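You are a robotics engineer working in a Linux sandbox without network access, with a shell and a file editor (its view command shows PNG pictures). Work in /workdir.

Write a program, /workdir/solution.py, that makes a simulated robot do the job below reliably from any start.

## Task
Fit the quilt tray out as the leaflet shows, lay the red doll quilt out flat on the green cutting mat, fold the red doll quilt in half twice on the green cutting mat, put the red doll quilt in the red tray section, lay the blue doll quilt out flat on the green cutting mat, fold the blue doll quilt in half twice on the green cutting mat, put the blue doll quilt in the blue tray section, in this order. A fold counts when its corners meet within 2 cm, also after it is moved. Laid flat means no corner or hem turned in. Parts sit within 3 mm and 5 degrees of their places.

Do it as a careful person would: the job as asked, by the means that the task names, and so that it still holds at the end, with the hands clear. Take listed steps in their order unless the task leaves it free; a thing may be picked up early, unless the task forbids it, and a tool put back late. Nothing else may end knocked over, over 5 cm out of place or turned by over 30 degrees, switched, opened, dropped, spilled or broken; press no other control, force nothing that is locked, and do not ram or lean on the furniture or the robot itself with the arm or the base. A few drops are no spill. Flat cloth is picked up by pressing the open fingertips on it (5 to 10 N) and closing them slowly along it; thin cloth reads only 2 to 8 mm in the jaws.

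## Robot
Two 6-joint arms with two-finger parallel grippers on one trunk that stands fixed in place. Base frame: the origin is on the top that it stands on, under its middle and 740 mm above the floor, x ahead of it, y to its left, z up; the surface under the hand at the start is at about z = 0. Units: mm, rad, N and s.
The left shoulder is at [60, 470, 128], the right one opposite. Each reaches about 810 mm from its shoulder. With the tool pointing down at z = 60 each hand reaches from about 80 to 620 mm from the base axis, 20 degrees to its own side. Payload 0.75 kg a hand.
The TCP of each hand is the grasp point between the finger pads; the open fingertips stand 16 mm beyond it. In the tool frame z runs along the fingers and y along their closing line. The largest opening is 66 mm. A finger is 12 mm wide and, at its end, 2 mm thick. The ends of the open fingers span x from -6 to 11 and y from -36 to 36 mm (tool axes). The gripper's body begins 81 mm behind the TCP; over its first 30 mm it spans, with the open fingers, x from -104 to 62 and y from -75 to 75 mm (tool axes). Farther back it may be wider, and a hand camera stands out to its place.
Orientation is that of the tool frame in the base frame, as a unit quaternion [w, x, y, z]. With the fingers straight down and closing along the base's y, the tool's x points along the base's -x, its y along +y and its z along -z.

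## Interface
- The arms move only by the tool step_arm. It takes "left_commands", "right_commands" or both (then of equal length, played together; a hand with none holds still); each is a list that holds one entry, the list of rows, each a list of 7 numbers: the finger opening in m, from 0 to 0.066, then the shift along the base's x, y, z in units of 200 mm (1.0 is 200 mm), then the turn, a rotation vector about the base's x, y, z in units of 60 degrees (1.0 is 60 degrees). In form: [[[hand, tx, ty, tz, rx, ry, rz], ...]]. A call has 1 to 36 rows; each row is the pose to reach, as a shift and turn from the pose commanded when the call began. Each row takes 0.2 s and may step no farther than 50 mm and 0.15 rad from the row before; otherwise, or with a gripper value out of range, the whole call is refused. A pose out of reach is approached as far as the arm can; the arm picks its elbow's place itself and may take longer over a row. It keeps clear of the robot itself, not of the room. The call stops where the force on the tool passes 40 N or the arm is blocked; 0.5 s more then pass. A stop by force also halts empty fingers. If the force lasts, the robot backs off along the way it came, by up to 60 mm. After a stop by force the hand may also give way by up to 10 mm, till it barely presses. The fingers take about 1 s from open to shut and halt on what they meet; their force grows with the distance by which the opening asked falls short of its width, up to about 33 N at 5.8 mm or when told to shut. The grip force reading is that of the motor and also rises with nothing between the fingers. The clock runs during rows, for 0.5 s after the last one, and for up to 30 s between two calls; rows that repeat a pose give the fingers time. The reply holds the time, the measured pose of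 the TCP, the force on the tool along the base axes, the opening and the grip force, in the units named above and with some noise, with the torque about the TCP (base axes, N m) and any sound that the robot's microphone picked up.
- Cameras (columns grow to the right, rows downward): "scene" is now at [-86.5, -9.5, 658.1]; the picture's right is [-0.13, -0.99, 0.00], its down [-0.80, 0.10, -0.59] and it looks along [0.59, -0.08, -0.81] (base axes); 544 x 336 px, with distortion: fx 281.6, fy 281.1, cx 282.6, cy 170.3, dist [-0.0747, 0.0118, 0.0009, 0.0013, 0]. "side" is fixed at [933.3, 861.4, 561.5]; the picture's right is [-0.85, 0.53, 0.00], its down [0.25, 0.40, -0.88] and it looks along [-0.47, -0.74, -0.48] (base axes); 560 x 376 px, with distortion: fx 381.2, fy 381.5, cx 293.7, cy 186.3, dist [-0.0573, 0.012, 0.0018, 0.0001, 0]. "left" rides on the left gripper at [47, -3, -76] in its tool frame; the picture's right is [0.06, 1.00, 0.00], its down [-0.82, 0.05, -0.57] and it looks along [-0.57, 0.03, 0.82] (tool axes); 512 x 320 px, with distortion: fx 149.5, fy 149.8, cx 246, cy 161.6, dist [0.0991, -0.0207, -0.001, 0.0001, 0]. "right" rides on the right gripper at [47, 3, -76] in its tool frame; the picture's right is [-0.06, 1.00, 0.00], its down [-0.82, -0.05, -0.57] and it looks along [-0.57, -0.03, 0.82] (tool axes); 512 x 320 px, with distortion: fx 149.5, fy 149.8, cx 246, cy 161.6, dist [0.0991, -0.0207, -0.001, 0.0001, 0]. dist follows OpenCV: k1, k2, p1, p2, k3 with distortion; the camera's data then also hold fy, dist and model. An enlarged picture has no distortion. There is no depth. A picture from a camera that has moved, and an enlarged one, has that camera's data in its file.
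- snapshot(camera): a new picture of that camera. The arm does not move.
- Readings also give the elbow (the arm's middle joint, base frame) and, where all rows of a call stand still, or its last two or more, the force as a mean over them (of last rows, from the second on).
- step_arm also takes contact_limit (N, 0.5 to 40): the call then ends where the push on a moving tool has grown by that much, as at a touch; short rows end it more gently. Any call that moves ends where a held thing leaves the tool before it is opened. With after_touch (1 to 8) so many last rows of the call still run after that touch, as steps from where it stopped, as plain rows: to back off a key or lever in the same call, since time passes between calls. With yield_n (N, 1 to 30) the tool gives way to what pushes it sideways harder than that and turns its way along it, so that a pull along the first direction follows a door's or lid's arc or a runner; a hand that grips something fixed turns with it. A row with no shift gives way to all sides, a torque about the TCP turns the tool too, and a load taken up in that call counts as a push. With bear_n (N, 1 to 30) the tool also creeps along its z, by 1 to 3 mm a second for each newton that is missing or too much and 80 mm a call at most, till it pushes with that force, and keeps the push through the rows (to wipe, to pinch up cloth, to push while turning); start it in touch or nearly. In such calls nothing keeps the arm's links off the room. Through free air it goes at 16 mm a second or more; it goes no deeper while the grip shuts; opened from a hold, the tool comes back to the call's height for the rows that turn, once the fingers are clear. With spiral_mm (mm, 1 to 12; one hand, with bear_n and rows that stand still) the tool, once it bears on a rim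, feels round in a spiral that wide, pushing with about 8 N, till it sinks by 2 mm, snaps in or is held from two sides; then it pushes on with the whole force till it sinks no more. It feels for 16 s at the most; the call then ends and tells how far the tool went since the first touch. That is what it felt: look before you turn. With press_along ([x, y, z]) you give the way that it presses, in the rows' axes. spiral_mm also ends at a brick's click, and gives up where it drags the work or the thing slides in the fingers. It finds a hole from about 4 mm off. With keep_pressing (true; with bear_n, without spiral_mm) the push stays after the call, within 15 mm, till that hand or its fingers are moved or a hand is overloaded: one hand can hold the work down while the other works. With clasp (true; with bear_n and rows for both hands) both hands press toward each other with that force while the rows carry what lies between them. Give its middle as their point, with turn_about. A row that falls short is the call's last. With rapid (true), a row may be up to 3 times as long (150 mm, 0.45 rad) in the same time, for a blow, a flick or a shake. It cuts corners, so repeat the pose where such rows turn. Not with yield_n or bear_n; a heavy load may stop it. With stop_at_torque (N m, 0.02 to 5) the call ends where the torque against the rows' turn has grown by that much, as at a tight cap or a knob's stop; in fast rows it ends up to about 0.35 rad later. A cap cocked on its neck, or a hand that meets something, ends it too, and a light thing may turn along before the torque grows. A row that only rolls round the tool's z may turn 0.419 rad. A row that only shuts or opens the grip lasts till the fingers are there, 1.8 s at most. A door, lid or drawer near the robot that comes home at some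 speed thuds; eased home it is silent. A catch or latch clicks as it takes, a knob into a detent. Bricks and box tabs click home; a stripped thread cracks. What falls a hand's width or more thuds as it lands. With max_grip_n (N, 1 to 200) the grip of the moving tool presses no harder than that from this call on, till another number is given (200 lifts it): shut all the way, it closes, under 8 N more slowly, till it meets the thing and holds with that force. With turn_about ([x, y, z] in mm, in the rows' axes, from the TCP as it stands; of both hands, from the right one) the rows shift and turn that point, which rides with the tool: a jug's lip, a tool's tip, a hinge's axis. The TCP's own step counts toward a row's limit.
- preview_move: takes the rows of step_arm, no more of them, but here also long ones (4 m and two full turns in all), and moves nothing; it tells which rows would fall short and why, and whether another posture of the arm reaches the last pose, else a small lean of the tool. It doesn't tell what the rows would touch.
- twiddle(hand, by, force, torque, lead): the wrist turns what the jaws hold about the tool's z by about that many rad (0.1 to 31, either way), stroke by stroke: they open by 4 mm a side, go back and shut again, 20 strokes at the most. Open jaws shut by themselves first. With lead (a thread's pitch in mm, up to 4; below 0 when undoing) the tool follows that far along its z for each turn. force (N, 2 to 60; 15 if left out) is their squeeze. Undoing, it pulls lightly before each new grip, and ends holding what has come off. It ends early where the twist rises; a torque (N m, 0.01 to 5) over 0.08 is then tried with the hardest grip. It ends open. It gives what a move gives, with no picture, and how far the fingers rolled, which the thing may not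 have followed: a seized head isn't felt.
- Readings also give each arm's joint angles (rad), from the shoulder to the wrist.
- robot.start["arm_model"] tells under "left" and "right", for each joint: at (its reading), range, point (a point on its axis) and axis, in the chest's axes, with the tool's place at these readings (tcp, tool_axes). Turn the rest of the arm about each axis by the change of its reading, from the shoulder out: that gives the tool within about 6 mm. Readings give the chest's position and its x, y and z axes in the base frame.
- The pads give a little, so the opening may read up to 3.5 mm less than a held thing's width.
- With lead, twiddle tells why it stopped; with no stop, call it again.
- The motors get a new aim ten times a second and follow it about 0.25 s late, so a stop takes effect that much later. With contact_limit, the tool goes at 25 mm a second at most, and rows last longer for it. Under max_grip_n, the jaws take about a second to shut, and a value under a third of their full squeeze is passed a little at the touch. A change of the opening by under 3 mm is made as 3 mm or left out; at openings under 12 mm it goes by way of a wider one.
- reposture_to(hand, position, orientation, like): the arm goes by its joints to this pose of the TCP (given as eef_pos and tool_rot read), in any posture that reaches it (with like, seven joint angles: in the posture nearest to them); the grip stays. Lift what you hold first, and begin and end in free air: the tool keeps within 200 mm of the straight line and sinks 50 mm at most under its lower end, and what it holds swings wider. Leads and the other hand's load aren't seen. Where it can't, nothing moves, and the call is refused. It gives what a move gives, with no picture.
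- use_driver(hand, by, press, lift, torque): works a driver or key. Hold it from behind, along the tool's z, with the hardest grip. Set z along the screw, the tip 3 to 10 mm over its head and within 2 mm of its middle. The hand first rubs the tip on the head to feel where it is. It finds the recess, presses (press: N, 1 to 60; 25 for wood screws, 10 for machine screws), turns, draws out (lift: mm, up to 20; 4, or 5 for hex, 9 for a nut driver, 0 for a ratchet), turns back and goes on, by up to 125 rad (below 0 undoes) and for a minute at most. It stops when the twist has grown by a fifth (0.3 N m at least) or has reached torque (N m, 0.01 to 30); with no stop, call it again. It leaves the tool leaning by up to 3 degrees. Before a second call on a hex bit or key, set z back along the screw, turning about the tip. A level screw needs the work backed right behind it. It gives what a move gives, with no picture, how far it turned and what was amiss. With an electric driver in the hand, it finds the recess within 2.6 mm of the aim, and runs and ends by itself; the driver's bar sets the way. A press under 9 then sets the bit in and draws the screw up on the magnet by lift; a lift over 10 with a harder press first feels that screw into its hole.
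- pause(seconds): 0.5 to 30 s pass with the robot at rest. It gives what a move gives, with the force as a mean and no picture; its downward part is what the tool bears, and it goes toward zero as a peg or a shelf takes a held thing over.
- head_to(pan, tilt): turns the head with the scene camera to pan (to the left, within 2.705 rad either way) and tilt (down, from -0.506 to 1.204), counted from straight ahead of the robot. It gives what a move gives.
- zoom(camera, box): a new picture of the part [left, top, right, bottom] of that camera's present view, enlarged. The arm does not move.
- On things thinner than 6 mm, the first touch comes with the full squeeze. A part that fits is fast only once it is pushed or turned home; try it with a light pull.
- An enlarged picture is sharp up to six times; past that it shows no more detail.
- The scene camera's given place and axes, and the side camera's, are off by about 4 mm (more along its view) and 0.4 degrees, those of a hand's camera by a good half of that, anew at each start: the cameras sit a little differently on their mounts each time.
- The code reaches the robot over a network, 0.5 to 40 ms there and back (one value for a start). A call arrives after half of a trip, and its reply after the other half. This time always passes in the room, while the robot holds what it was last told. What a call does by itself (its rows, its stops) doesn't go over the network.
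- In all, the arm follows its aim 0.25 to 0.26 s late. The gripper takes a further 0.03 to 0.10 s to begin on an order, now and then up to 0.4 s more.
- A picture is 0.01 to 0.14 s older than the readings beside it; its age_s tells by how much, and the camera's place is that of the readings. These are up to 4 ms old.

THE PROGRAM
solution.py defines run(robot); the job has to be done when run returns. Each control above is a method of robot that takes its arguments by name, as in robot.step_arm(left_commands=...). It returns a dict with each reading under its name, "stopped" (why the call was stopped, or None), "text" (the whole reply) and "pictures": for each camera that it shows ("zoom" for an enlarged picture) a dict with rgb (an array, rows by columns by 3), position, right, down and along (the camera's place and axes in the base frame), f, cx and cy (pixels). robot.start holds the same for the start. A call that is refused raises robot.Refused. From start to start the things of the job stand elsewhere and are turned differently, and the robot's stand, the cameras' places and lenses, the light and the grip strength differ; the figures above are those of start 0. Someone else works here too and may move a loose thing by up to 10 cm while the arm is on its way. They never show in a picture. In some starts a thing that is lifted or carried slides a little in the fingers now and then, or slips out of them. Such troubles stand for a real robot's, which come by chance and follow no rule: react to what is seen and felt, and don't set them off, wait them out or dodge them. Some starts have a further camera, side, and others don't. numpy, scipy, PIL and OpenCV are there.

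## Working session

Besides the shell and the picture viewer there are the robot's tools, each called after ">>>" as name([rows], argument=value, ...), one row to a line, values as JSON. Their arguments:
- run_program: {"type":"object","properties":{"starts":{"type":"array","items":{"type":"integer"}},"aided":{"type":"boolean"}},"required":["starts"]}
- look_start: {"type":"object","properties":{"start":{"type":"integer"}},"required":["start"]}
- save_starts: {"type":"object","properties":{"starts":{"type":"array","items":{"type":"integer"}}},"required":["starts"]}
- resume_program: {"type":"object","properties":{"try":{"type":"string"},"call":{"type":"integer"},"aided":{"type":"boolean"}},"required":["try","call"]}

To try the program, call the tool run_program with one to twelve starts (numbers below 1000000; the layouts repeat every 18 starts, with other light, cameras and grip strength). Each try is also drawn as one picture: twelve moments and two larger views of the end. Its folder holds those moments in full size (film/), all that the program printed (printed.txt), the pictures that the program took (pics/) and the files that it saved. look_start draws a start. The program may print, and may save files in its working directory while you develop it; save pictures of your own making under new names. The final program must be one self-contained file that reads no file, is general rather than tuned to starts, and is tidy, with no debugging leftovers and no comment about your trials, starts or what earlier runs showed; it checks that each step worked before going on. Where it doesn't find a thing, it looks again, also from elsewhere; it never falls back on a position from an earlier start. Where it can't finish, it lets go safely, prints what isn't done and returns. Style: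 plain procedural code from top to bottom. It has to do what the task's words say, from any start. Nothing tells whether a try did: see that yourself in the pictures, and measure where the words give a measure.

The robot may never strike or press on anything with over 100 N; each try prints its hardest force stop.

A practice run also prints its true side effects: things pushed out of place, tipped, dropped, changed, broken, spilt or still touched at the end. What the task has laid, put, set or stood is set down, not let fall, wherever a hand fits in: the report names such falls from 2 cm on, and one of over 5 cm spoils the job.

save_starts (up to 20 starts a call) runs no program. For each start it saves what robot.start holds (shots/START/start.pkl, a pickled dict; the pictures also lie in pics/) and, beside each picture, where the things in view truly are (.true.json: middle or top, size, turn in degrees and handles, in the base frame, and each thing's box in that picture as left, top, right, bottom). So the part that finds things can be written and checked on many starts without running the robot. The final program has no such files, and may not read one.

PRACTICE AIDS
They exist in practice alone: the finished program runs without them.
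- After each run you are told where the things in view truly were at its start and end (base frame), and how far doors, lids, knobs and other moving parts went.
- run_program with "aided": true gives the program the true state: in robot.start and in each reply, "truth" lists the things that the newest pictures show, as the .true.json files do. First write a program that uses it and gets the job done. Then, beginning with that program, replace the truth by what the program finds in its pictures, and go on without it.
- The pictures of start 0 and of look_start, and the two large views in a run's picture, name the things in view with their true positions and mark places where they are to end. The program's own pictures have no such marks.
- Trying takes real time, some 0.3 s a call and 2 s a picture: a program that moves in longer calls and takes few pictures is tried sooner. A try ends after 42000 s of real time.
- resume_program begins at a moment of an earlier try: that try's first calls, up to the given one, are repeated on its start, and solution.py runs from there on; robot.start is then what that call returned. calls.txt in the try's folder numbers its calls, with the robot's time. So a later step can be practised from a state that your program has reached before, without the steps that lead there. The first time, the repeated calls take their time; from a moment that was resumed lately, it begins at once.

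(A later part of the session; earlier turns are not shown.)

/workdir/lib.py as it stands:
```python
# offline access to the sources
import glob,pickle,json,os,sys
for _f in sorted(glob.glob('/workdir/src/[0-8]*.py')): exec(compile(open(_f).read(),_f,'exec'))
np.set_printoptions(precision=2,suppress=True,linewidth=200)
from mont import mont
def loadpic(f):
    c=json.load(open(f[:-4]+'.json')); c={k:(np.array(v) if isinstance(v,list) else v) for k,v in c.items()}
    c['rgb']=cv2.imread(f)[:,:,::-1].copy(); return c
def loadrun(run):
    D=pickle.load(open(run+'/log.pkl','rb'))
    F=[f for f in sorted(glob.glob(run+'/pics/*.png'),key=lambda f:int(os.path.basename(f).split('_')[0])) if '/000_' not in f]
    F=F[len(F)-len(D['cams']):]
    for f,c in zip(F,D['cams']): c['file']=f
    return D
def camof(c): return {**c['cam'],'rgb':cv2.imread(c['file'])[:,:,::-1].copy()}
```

```bash
cd /workdir && cat src/20_camera.py | head -150; cat exp/dev.py exp/devc.py exp/f5.py exp/i3.py; cat build.sh
```

```text
# ---------------------------------------------------------------- cameras

def project(camera, points):
    """The pixels at which points are seen."""
    offset = np.asarray(points, float) - camera["position"]
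    depth = np.maximum(offset @ camera["along"], 1.0)
    x, y = offset @ camera["right"] / depth, offset @ camera["down"] / depth
    if "dist" in camera:
        k1, k2, p1, p2 = camera["dist"][:4]
        r = x * x + y * y
        scale = 1 + k1 * np.minimum(r, 3.5) + k2 * np.minimum(r, 3.5) ** 2
        x, y = (x * scale + 2 * p1 * x * y + p2 * (r + 2 * x * x),
                y * scale + 2 * p2 * x * y + p1 * (r + 2 * y * y))
    return np.stack([camera["f"] * x + camera["cx"], camera.get("fy", camera["f"]) * y + camera["cy"]], -1)


def rays(camera, pixels):
    lens = np.array([[camera["f"], 0, camera["cx"]], [0, camera.get("fy", camera["f"]), camera["cy"]], [0, 0, 1]])
    plain = cv2.undistortPointsIter(np.asarray(pixels, float).reshape(-1, 1, 2), lens,
                                    np.array(camera.get("dist", np.zeros(5))), None, None, (3, 30, 1e-6))[:, 0]
    return plain[:, :1] * camera["right"] + plain[:, 1:] * camera["down"] + camera["along"]


def on_plane(origin, directions, z=0.0):
    """Where rays from a point meet a level plane."""
    return (origin + directions * (z - origin[2]) / np.minimum(directions[:, 2:], -1e-3))[:, :2]


def shifted(camera, twist, pivot):
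    """A camera shifted and turned about a pivot."""
    rotation = spin(twist[3:])
    axes = {key: rotation @ camera[key] for key in ("right", "down", "along")}
    return {**camera, **axes, "position": pivot + twist[:3] + rotation @ (camera["position"] - pivot)}


def corrected(name, camera):
    """A camera's data with what is known of its error taken out."""
    camera = {**camera, "mat colour": state["mat colour"].get(name)}
    if name == "scene":
        return shifted(camera, state["scene error"], camera["position"])
    tip, axes = read_tool(name)
    return shifted(camera, error_terms(name, tip, axes) @ state["offsets"][name], tip)


def present_view(name):
    """The corrected data of a camera as it stands now."""
    camera, tip, axes = state["mounts"][name]
    if name != "scene":
        tip_now, axes_now = read_tool(name)
        camera = shifted(camera, np.r_[tip_now - tip, spin_between(axes, axes_now)], tip)
    return corrected(name, camera)


def snapshot(name):
    camera = call("snapshot", camera=name)["pictures"][name]
    state["mounts"][name] = (camera, *(read_tool(name) if name in HANDS else (None, None)))
    return corrected(name, camera)


def zoom(name, points):
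    """An enlarged picture that takes in the points."""
    view = present_view(name)
    size = np.array(view["rgb"].shape[1::-1])
    pixels = project(view, points)
    low = np.clip(pixels.min(0), 0, size - 40)
    high = np.clip(pixels.max(0), low + 40, size)
    reply = call("zoom", camera=name, box=[int(value) for value in (*low, *high)])
    return corrected(name, reply["pictures"]["zoom"])


def from_above(camera, low, high, z=0.0, scale=1.0):
    """A level patch of the room as a map: rows run along x, columns along y."""
    grid = np.stack(np.meshgrid(np.arange(low[0], high[0], scale), np.arange(low[1], high[1], scale),
                                indexing="ij"), -1)
    pixels = project(camera, at_height(grid, z)).astype(np.float32)
    return cv2.remap(np.ascontiguousarray(camera["rgb"]), pixels[..., 0], pixels[..., 1], cv2.INTER_LINEAR)


def hue_mask(rgb, hues, least_saturation, least_value=50, blur=1.0):
    """The pixels whose hue (in degrees) lies in a range."""
    hsv = cv2.cvtColor(cv2.GaussianBlur(np.ascontiguousarray(rgb), (0, 0), blur), cv2.COLOR_RGB2HSV_FULL)
    inside = (hsv[..., 0] * (360 / 256) - hues[0]) % 360 <= hues[1] - hues[0]
    return inside & (hsv[..., 1] >= least_saturation) & (hsv[..., 2] >= least_value)


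def largest(mask):
    labels, count = ndimage.label(mask)
    if not count:
        return mask
    return labels == 1 + np.argmax(np.bincount(labels.ravel())[1:])


# ---------------------------------------------------------------- calibration on the mat's grid

def green(rgb):
    return hue_mask(rgb, (78, 182), 26, blur=1.5)


def tones(rgb):
    """How magenta, how warm and how bright pixels are, on a log scale."""
    return np.log(rgb + 10.0) @ np.array([[1, 1, 0], [-2, 0, 1], [1, -1, 0]])


def note_mat_colour(name, camera):
    state["mat colour"][name] = np.median(tones(camera["rgb"][largest(green(camera["rgb"]))]), 0)


def grid_marks(camera):
    """Pixels on the mat's bright lines, and the lines' normals there."""
    inside = ndimage.binary_erosion(largest(ndimage.binary_closing(green(camera["rgb"]), iterations=2)), iterations=4)
    light = np.log(camera["rgb"][..., :2].mean(2) + 10.0)
    du, dv, duu, dvv, duv = (ndimage.gaussian_filter(light, 1.3, order=order)
                             for order in ((0, 1), (1, 0), (0, 2), (2, 0), (1, 1)))
    bend = (duu + dvv) / 2 - np.hypot((duu - dvv) / 2, duv)
    angle = 0.5 * np.arctan2(-2 * duv, dvv - duu)
    normal = np.stack([np.cos(angle), np.sin(angle)], -1)
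    to_crest = -(du * normal[..., 0] + dv * normal[..., 1]) / np.minimum(bend, -1e-9)
    crest = inside & (abs(to_crest) < 0.55) & (bend < 0)
    if crest.sum() < 500:
        return np.zeros((0, 2)), np.zeros((0, 2))
    crest &= bend < np.percentile(bend[crest], 18)
    return np.argwhere(crest)[:, ::-1] + to_crest[crest, None] * normal[crest], normal[crest]


def on_mat(points):
    """Plane points in the mat's own axes."""
    return turned(points - state["mat"][:2], -state["mat"][2])


def fit_grid(camera, pivot):
    """The camera's error by the mat's grid, and its covariance; None where the grid doesn't fit."""
    pixels, normals = grid_marks(camera)
    if len(pixels) < 150:
        return None
    directions = rays(camera, pixels)

    def landing(directions, twist):
        origin = pivot + twist[:3] + spin(twist[3:]) @ (camera["position"] - pivot)
        return on_mat(on_plane(origin, directions @ spin(twist[3:]).T))

    still, index = np.zeros(6), np.arange(len(pixels))
    spots = landing(directions, still)
    tangent = landing(rays(camera, pixels + normals[:, ::-1] * [-1, 1]), still) - spots
    axis = (abs(tangent[:, 0]) > abs(tangent[:, 1])).astype(int)
    per_pixel = abs(landing(rays(camera, pixels + normals), still) - spots)[index, axis].clip(0.3)
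    prior = np.diag(np.array([8, 8, 8, 0.06, 0.06, 0.06]) ** -2.0)
    best = (0.25, None)
    for tilt in ((0, 0), (0.05, 0), (-0.05, 0), (0, 0.05), (0, -0.05)):
        twist = np.r_[0, 0, 0, tilt, 0]

# ---- dev hooks
import time, pickle
np.set_printoptions(precision=1,suppress=True,linewidth=200)
LOG=[]; CAMS=[]
def log(*a):
    with open('log.txt','a') as f: print('[%d %.0fs]'%(len(LOG),state['readings']['t']),*a,file=f)
def fmt(p): return '(%.1f %.1f %.1f | %.1f %.1f %.1f)'%(*p[:3],*np.degrees(p[3:]))
_call=call
def call(name,**kw):
    t=time.time(); r=_call(name,**kw)
    LOG.append(dict(name=name,kw=kw,wall=time.time()-t,r={k:v for k,v in r.items() if k!='pictures'}))
    return r
_move=move
def move(ways,**kw):
    r=_move(ways,**kw)
    for h,w in ways.items():
        g=np.atleast_2d(w)[-1]; log('  move',h,fmt(g),'err',fmt(where(h)-g),'F',state['readings'][h+'_wrist_force'],'gap',gap(h),(r or '')[:90])
    return r
_hold=hold_still
def hold_still(hands,rows=1,**kw):
    r=_hold(hands,rows,**kw)
    for h in hands: log('  hold',h,kw,fmt(where(h)),'F',state['readings'][h+'_wrist_force'],'gap',gap(h),state['readings'][h+'_gripper_force'],(r or '')[:90])
    return r
def _keep(name,c):
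    CAMS.append(dict(n=len(LOG),name=name,cam={k:v for k,v in c.items() if k!='rgb'},tools={h:true_tool(h) for h in HANDS},gap={h:gap(h) for h in HANDS},mat=state.get('mat'),truth=state['readings'].get('truth'),tag=state.get('tag')))
    log('  pic',len(CAMS)-1,name)
    return c
_snap,_zoom=snapshot,zoom
def snapshot(name): return _keep(name,_snap(name))
def zoom(name,points): return _keep(name,_zoom(name,points))
_corr=corrected
def corrected(name,camera): return camera if name=='side' else _corr(name,camera)
def side(points):
    if 'side' in state['robot'].start['pictures']:
        state['mounts']['side']=(state['robot'].start['pictures']['side'],None,None)
        v=state['mounts']['side'][0]; px=project(v,points); lo=np.clip(px.min(0),0,[500,330]); hi=np.clip(px.max(0),lo+40,[560,376])
        return _keep('side',call('zoom',camera='side',box=[int(x) for x in (*lo,*hi)])['pictures']['zoom'])
def truth(name): return [t for t in state['readings'].get('truth',[]) if t['name']==name]
def dump():
    pickle.dump(dict(log=LOG,cams=CAMS,state={k:v for k,v in state.items() if k not in('robot','readings','mounts')}),open('log.pkl','wb'))
def variant(n): return int(round(state['robot'].start['pictures']['scene']['f']*10))%n
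def guarded(fn):
    def run(robot):
        import traceback
        w=time.time(); begin(robot)
        try: fn()
        except Exception: log(traceback.format_exc()); print(traceback.format_exc()[-300:])
        dump(); print('wall %.0f sim %.0f'%(time.time()-w,state['readings']['t']))
    return run
def ffmt(f): return 'None' if f is None else '[%.1f %.1f %.1f | yaw %.1f tilt %.1f %.1f]'%(*f[:3,3],np.degrees(yaw_of(f)),*np.degrees(f[2,:2]))
_settle=settle
def settle(goals,**kw):
    n=len(LOG); _settle(goals,**kw)
    for h,g in goals.items(): log('  settle',h,len(LOG)-n,'calls',fmt(g),'err',fmt(where(h)-g))
_fit=fit_edges
def fit_edges(cams,shape,frame,*a,**kw):
    f,q=_fit(cams,shape,frame,*a,**kw); log('    fit r%.0f'%shape['radius'],len(cams),'q %.2f'%q,ffmt(f),'moved',fmt(twist_between(frame,f))); return f,q
def traced(name):
    fn=globals()[name]
    def g(*a,**kw):
        log(name,'...',*[x['name'] if isinstance(x,dict) and 'name' in x else x for x in a if isinstance(x,(str,float,int)) or (isinstance(x,dict) and 'name' in x)])
        r=fn(*a,**kw)
        log(name,'->',*[(ffmt(x) if getattr(x,'shape',0)==(4,4) else str(x)[:200] if not isinstance(x,(dict,list)) else type(x).__name__) for x in (r if isinstance(r,tuple) else (r,))]); return r
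    globals()[name]=g
for _n in ('find_part','take','line_up','push_home','part_at_seat','fit_part'): traced(_n)
def start_number():
    p=state['robot'].start['pictures']
    return {(281.6, 149.5): 0, (288.4, 149.5): 1, (272.3, 149.5): 2, (240.3, 149.5): 3, (292.6, 149.5): 4, (297.2, 149.5): 5, (305.5, 149.5): 6, (259.3, 149.5): 7, (284.0, 149.5): 8, (282.7, 149.5): 9, (308.4, 149.5): 10, (276.9, 149.5): 11, (253.9, 149.5): 12, (288.3, 149.5): 13, (265.3, 149.5): 14, (262.9, 149.5): 15, (299.9, 149.5): 16, (242.8, 149.5): 17}.get((round(p['scene']['f'],2),round(p['left']['f'],2)),-1)

# ---- cloth dev hooks
NAMES={'red':'red doll quilt','blue':'blue doll quilt'}
def true_quilt(colour):
    q=truth(NAMES[colour]); m=truth('green cutting mat')
    if m: state['true mat']=np.array(m[0]['top'][:2],float)
    if not q or 'true mat' not in state: return None,None
    q=q[0]; C=np.array(q['own_corners'],float); C[:,:2]=turned(C[:,:2]-state['true mat'],state['mat'][2])+state['mat'][:2]
    return C,q
def tell(colour,tag):
    C,q=true_quilt(colour)
    if C is None: log('TRUE',colour,tag,'none'); return
    if q['lies_open']<0.42 and np.ptp(C[:,:2],axis=0).max()<70:
        o=np.argsort(C[:,2]); d=C[o,:2]-C[o[0],:2]
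        log('TRUE',colour,tag,'pack at',C[o[0],:2].round(),'order',o,'d',d[1:].round().astype(int).tolist(),'z',C[o,2],'top',q['top_z'],'SPREAD %.0f'%max(np.linalg.norm(a-b) for a in d for b in d))
    else: log('TRUE',colour,tag,C.round().astype(int).tolist(),'open',q['lies_open'],'top',q['top_z'])
_qo=quilt_outline
def quilt_outline(colour,*a,**kw):
    state['colour']=colour; state['tag']=colour+' '+state.get('phase',''); o=_qo(colour,*a,**kw); tell(colour,state.get('phase',''))
    CAMS[-1]['outline']=o; CAMS[-1]['C']=true_quilt(colour)[0]
    if o is not None: F=four_corners(o); log('SEEN',F.round().astype(int).tolist(),side_lengths(F).round(),'rough %.0f'%roughness(o,F))
    return o
_pinch=close_on
def close_on(grasps,*a,**kw):
    for c in CAMS[::-1]:
        if 'outline' in c: c['grasps']=[g[0] for g in grasps.values()]; break
    r=_pinch(grasps,*a,**kw); log('PINCH',{h:(fmt(g[0]),gap(h)) for h,g in grasps.items()}); return r
def peek(colour,tag,around=None,half=200,pics=False):
    state['tag']=tag; p=state['mat']+[0,20,0] if around is None else around
    zoom('scene',square_around(p,half)); tell(colour,tag); C,q=true_quilt(colour)
    if pics and q: side(square_around(np.array(q['centre']),120,q['centre'][2]))
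    return C
def phase(name):
    fn=globals()[name]
    def g(*a,**kw):
        log('>>',name); r=fn(*a,**kw); state['phase']=name; return r
    globals()[name]=g
for _n in ('lay_by_hem','lay_by_corner','turn_strip'): phase(_n)

_sv=section_view
def section_view(colour):
    state['tag']=colour+' section '+state.get('phase',''); c=_sv(colour); tell(colour,'section'); CAMS[-1]['tray']=state['tray']; CAMS[-1]['C']=true_quilt(colour)[0]; return c
_fc=folded_corners
def folded_corners(colour,layers,*a):
    r=_fc(colour,layers,*a); CAMS[-1]['corners']=r; log('FOLDED',colour,layers,r is not None); CAMS[-1]['accepted']=r is not None; return r
_lf=lay_flat
def lay_flat(colour):
    r=_lf(colour); log('FLAT',colour); CAMS[-1]['corners']=r; CAMS[-1]['accepted']=True; return r
_pa=put_away
def put_away(colour,c):
    r=_pa(colour,c); dump(); return r

def stage(tag,hands=HANDS,pics=False):
    colour=state['colour']; mid=np.mean([where(h) for h in hands],0)
    C=peek(colour,tag,mid,190)
    if C is None: return
    out=[]
    for h in hands:
        tip,axes=true_tool(h); k=np.argsort(np.linalg.norm(C-tip,axis=1))[:2 if len(hands)>1 else 4]; out.append((h[0],tip.round().astype(int).tolist(),[(int(j),((C[j]-tip)@axes).round().astype(int).tolist()) for j in k],gap(h)))
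    log('STAGE',tag,out); CAMS[-1]['C']=C; CAMS[-1]['stage']=tag
    if pics or state.get('pics'): side(square_around(mid,130,20))
def doing(name,short,params):
    fn=globals()[name]
    def g(*a,**kw):
        log('>>',name,params); state['doing']=short; state.setdefault('used',[]).append((len(CAMS),short,dict(params))); r=fn(*a,**kw); state['doing']=None; state['phase']=name; log('<<',name,r); return r
    globals()[name]=g
doing('fold_like_page','f1',PAGE); doing('fold_by_end','f2',END); doing('put_away','pa',SHOVEL); phase('turn_to_right_hand')
_sa=shut_along
def shut_along(ways,o):
    if state.get('doing') and o[0]>60: stage(state['doing']+'in',list(ways))
    _sa(ways,o)
    if state.get('doing'): stage(state['doing']+'shut',list(ways))
_lg=let_go
def let_go(hands,*a):
    if state.get('doing'): stage(state['doing']+'end',list(hands))
    _lg(hands,*a)
_fs=fold_and_stow
def fold_and_stow(colour):
    v=variant(4)+(colour=='blue')*3+state.setdefault('attempt',0); state['attempt']+=4
    PAGE['bite']=(28.,21.)[v%2]; PAGE['press']=(7.,4.)[v//2%2]
    return _fs(colour)
run=guarded(do_job)
def trial(kind,bite,press,rise=0.):
    C=peek('red','before',None,220); c=state['c']; o=[int(np.argmin(np.linalg.norm(C[:,:2]-c[j],axis=1))) for j in range(4)]; c=state['c']=C[o,:2]
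    away,leftward=axes_of(c); far=dict(zip(HANDS,c[[2,1]])); grasps={}; opening=min(66.,bite+12)
    for h in HANDS:
        side_in=-SIDE[h]*leftward
        if kind=='hem': inward=-away; tip=far[h]+bite*inward+22*side_in; yaw=bearing(side_in)
        if kind=='side': inward=side_in; tip=far[h]+bite*inward-24*away; yaw=bearing(away)
        if kind=='diag': inward=unit(side_in-away); tip=far[h]+bite*inward; yaw=bearing(unit(side_in+away)); opening=min(66.,bite-8)
        grasps[h]=np.r_[tip,0,yaw,0,0],inward
    state['opening'].update({h:opening for h in HANDS}); starts={h:biting(*g,opening,rise) for h,g in grasps.items()}
    press_on(starts,press,check=False); state['landed']={h:where(h)-starts[h] for h in HANDS}
    close_on(grasps,opening,rise)
    D=peek('red','%s %d shut'%(kind,bite),None,220); side(square_around(np.r_[far['left'],0],70,10))
    L=lambda d:[round(float(x)) for x in (d[:2]@away,d[:2]@leftward)]
    s='RESULT %s b%d p%d'%(kind,bite,press)+' gaps %s'%[gap(h) for h in HANDS]+' tipmoved %s'%[L(where(h)-grasps[h][0]-state['landed'][h]) for h in HANDS]+' shut(nl,nr,fl,fr) %s'%[L((D-C)[o[j]]) for j in (3,0,2,1)]
    now={h:where(h) for h in HANDS}
    move({h:[raised(now[h],40),raised(now[h],8)] for h in HANDS},step=12); s+=' held %s'%[gap(h) for h in HANDS]
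    ws=np.linspace(0,opening,8); commands={}
    for h in HANDS:
        rows=rows_along(h,[where(h)-np.r_[grasps[h][1]*w/2,0,0,0,0] for w in ws]); commands[h+'_commands']=[[[w/1000,*r[1:]] for w,r in zip(ws[1:],rows)]]; state['opening'][h]=opening
    call('step_arm',**commands); move({h:raised(where(h),70) for h in HANDS},step=15)
    E=peek('red','after',None,220); log(s+' back %s'%[L((E-C)[o[j]]) for j in (3,0,2,1)])
def main():
    restore(); state['colour']='red'
    state['c']=four_corners(quilt_outline('red'))
    for t in (('hem',48,5),('hem',40,5),('diag',62,5),('side',48,5),('hem',53,5),('diag',50,5),('hem',48,5),('diag',72,5)): trial(*t)
run=guarded(main)
#!/bin/bash
# build.sh expN  -> dev build ; build.sh expN r -> resume build ; build.sh -> final build
cd /workdir
if [ -z "$1" ]; then cat src/*.py > solution.py; elif [ -z "$2" ]; then cat src/*.py exp/dev.py exp/devc.py exp/$1.py > solution.py; else cat src/*.py exp/dev.py exp/resume_state.py exp/devc.py exp/$1.py > solution.py; fi
python3 -c "import ast;ast.parse(open('solution.py').read())" && wc -l solution.py
```

```bash
cd /workdir; cat summ.py an4.py stages.py; ls runs | tail -80 | tr '\n' ' '
```

```text
# summ.py runs... : one line per quilt attempt, from the truth beside the pictures
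import sys,pickle,re,numpy as np
def unit(v): return v/np.linalg.norm(v)
def perp(v): return np.array([-v[1],v[0]])
def ax(c): a=unit(c[1]+c[2]-c[0]-c[3]); return a,perp(a)
def I(v): return ','.join('%d'%round(x) for x in v)
def attempts(run):
    D=pickle.load(open(run+'/log.pkl','rb')); A=[]; cur=None; lays=''; used=D['state'].get('used',[])
    for k,c in enumerate(D['cams']):
        tag=c['tag'] or ''; C=c.get('C'); ph=tag.split()[-1] if tag else ''
        if 'outline' in c and 'layers' not in c and ph in('lay_by_hem','lay_by_corner'): lays+=ph[7].upper()
        if C is None: continue
        if c.get('accepted') and 'corners' in c and c['corners'] is not None and min(np.linalg.norm(c['corners'][i]-c['corners'][i-1]) for i in range(4))>240:
            F=c['corners']; o=[int(np.argmin(np.linalg.norm(C[:,:2]-F[j],axis=1))) for j in (0,1,2,3)]
            cur=dict(run=run,colour=tag.split()[0],lays=lays,order=o,flat=C[o],seenflat=F,k=k,st={},par=[u[2] for u in used if u[0]>k][:3]); A.append(cur); lays=''; continue
        if cur is None or (tag.split()[0] in('red','blue') and tag.split()[0]!=cur['colour']): continue
        name=c.get('stage') or (('in' if ph=='put_away' else None) if 'tray' in c else ph if 'outline' in c else None)
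        if name and name not in cur['st'] and not name.startswith('lay'): cur['st'][name]=dict(c,C=C[cur['order']],k=k)
    return D,A
def pack(C,out):
    d=C[1:,:2]-C[0,:2]; al=d@out; ac=d@perp(out); sp=max(np.linalg.norm(a[:2]-b[:2]) for a in C for b in C)
    return 'al[%s] ac[%s] S%d'%(I(al),I(ac),round(sp))
def line(a):
    S=a['st']; f=a['flat']; aw,lw=ax(f[:,:2]); p=a['par'][0] if a['par'] else {}
    s='%s %-8s k%d w%d b%d p%d'%(a['colour'][0],a['lays'],a['k'],np.linalg.norm(f[0]-f[3]),p.get('bite',0),p.get('press',0))
    if 'f1shut' in S: s+=' g%.1f/%.1f'%(S['f1shut']['gap']['right'],S['f1shut']['gap']['left'])
    ok=lambda c:'' if c.get('accepted') else '!REJ'
    if 'fold_like_page' in S:
        C=S['fold_like_page']['C']; r=(C[1]-C[0])[:2]; l=(C[2]-C[3])[:2]; s+=' F1 R(%s) L(%s)%s'%(I([-r@aw,-r@lw]),I([-l@aw,l@lw]),ok(S['fold_like_page']))
    if 'turn_strip' in S:
        C=S['turn_strip']['C']; out=unit((C[0]-C[3])[:2]); s+=ok(S['turn_strip'])
        if 'f2shut' in S: s+=' g%.1f'%S['f2shut']['gap']['left']
        if 'fold_by_end' in S: s+=' | F2 '+pack(S['fold_by_end']['C'],out)+ok(S['fold_by_end'])
    if 'turn_to_right_hand' in S:
        c=S['turn_to_right_hand']; out=-ax(c['corners'])[0] if c.get('accepted') else np.array([0,-1.]); s+=' | T '+pack(c['C'],out)+ok(c)
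    if 'pashut' in S: s+=' g%.1f'%S['pashut']['gap']['right']
    if 'in' in S: s+=' | IN '+pack(S['in']['C'],-S['in']['tray'][:2,1])+' z%d-%d'%(S['in']['C'][:,2].min(),S['in']['C'][:,2].max())
    return s
if __name__=='__main__':
    for run in sys.argv[1:]:
        try: D,A=attempts(run)
        except FileNotFoundError: print(run,'no log'); continue
        txt=open(run+'/log.txt').read()
        print(run.split('/')[-1],'takes%d'%len(re.findall(r'take \.\.\.',txt)),'t=%d'%max(l['r'].get('t',0) for l in D['log']),'EXC '+txt.strip().splitlines()[-1][:100] if 'Traceback' in txt else '')
        for a in A: print('  ',line(a))
from summ import *
print('start col b p | per hand(R,L): seen-true near(x,in) far(x,in) | gap | shut: tip->corner (x,in,z) | B moved shut, end, final | end: gap tip->T corner | final T-tip | tip-Bflat')
for run in sys.argv[1:]:
    D,A=attempts(run)
    for a in A:
        S=a['st']; f=a['flat']; aw,lw=ax(f[:,:2]); p=a['par'][0]
        if 'f1end' not in S: continue
        for h,n,fa,inw in (('right',0,1,lw),('left',3,2,-lw)):
            L=lambda d:I([d[:2]@aw,d[:2]@inw]); L3=lambda d:I([d[:2]@aw,d[:2]@inw,d[2]])
            t0=S['f1shut']['tools'][h][0]; t1=S['f1end']['tools'][h][0]
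            s='%s%s b%d p%d %s see n(%s) f(%s) g%.1f tip(%s) c(%s) B(%s)'%(run[-2:],a['colour'][0],p['bite'],p['press'],h[0],L(a['seenflat'][n]-f[n,:2]),L(a['seenflat'][fa]-f[fa,:2]),S['f1shut']['gap'][h],L(t0-f[fa]),L3(S['f1shut']['C'][fa]-t0),L(S['f1shut']['C'][n]-f[n]))
            if 'fold_like_page' in S:
                F=S['fold_like_page']['C']; s+=' | g%.1f tip(%s) c(%s) B(%s) | T-tip(%s) B(%s)'%(S['f1end']['gap'][h],L(t1-f[n]),L3(S['f1end']['C'][fa]-t1),L(S['f1end']['C'][n]-f[n]),L(F[fa]-t1),L(F[n]-f[n]))
            else: s+=' | g%.1f z%d'%(S['f1end']['gap'][h],t1[2])
            print(s)
# stages.py cols stage,stage run:index ... : montage of stage pictures of attempts (index as in summ.py's k)
import glob
import sys
from lib import *
import summ
cols=int(sys.argv[1]); names=sys.argv[2].split(','); ims=[]
for arg in sys.argv[3:]:
    run,k=arg.split(':'); run=glob.glob('runs/'+run.replace('_','_start'))[0]; _,A=summ.attempts(run); D=loadrun(run)
    a=[a for a in A if a['k']==int(k)][0]
    for n in names:
        if n in a['st']: im=cv2.imread(D['cams'][a['st'][n]['k']]['file'])
        else: im=np.zeros((100,100,3),'uint8')
        cv2.putText(im,'%s %s'%(arg,n),(4,22),0,0.7,(0,255,255),2); ims.append(im)
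mont('tmp/m.png',ims,cols,1600//cols,int(1600//cols*0.66))
009_start4 010_start4 011_start20 011_start21 011_start23 011_start25 011_start26 011_start27 011_start28 011_start29 011_start30 011_start32 012_start0 013_start0 014_start0 015_start0 016_start0 017_start0 018_start0 019_start0 020_start0 021_start0 022_start0 023_start0 024_start0 025_start0 026_start0 027_start0 028_start0 029_start0 030_start0 031_start2 032_start2 033_start2 034_start2 035_start2 036_start2 037_start2 038_start0 038_start1 038_start3 038_start4 038_start5 038_start6 038_start7 038_start8 039_start2 040_start2 041_start2 042_start2 043_start2 044_start2 045_start2 046_start2 047_start2 048_start2 049_start33 049_start34 049_start35 049_start36 049_start37 049_start38 049_start39 049_start40 049_start41 049_start42 049_start43 049_start44 050_start2 051_start33 052_start33 052_start43 053_start33 053_start34 053_start40 053_start41 053_start43 053_start44 053_start45 053_start46 
```

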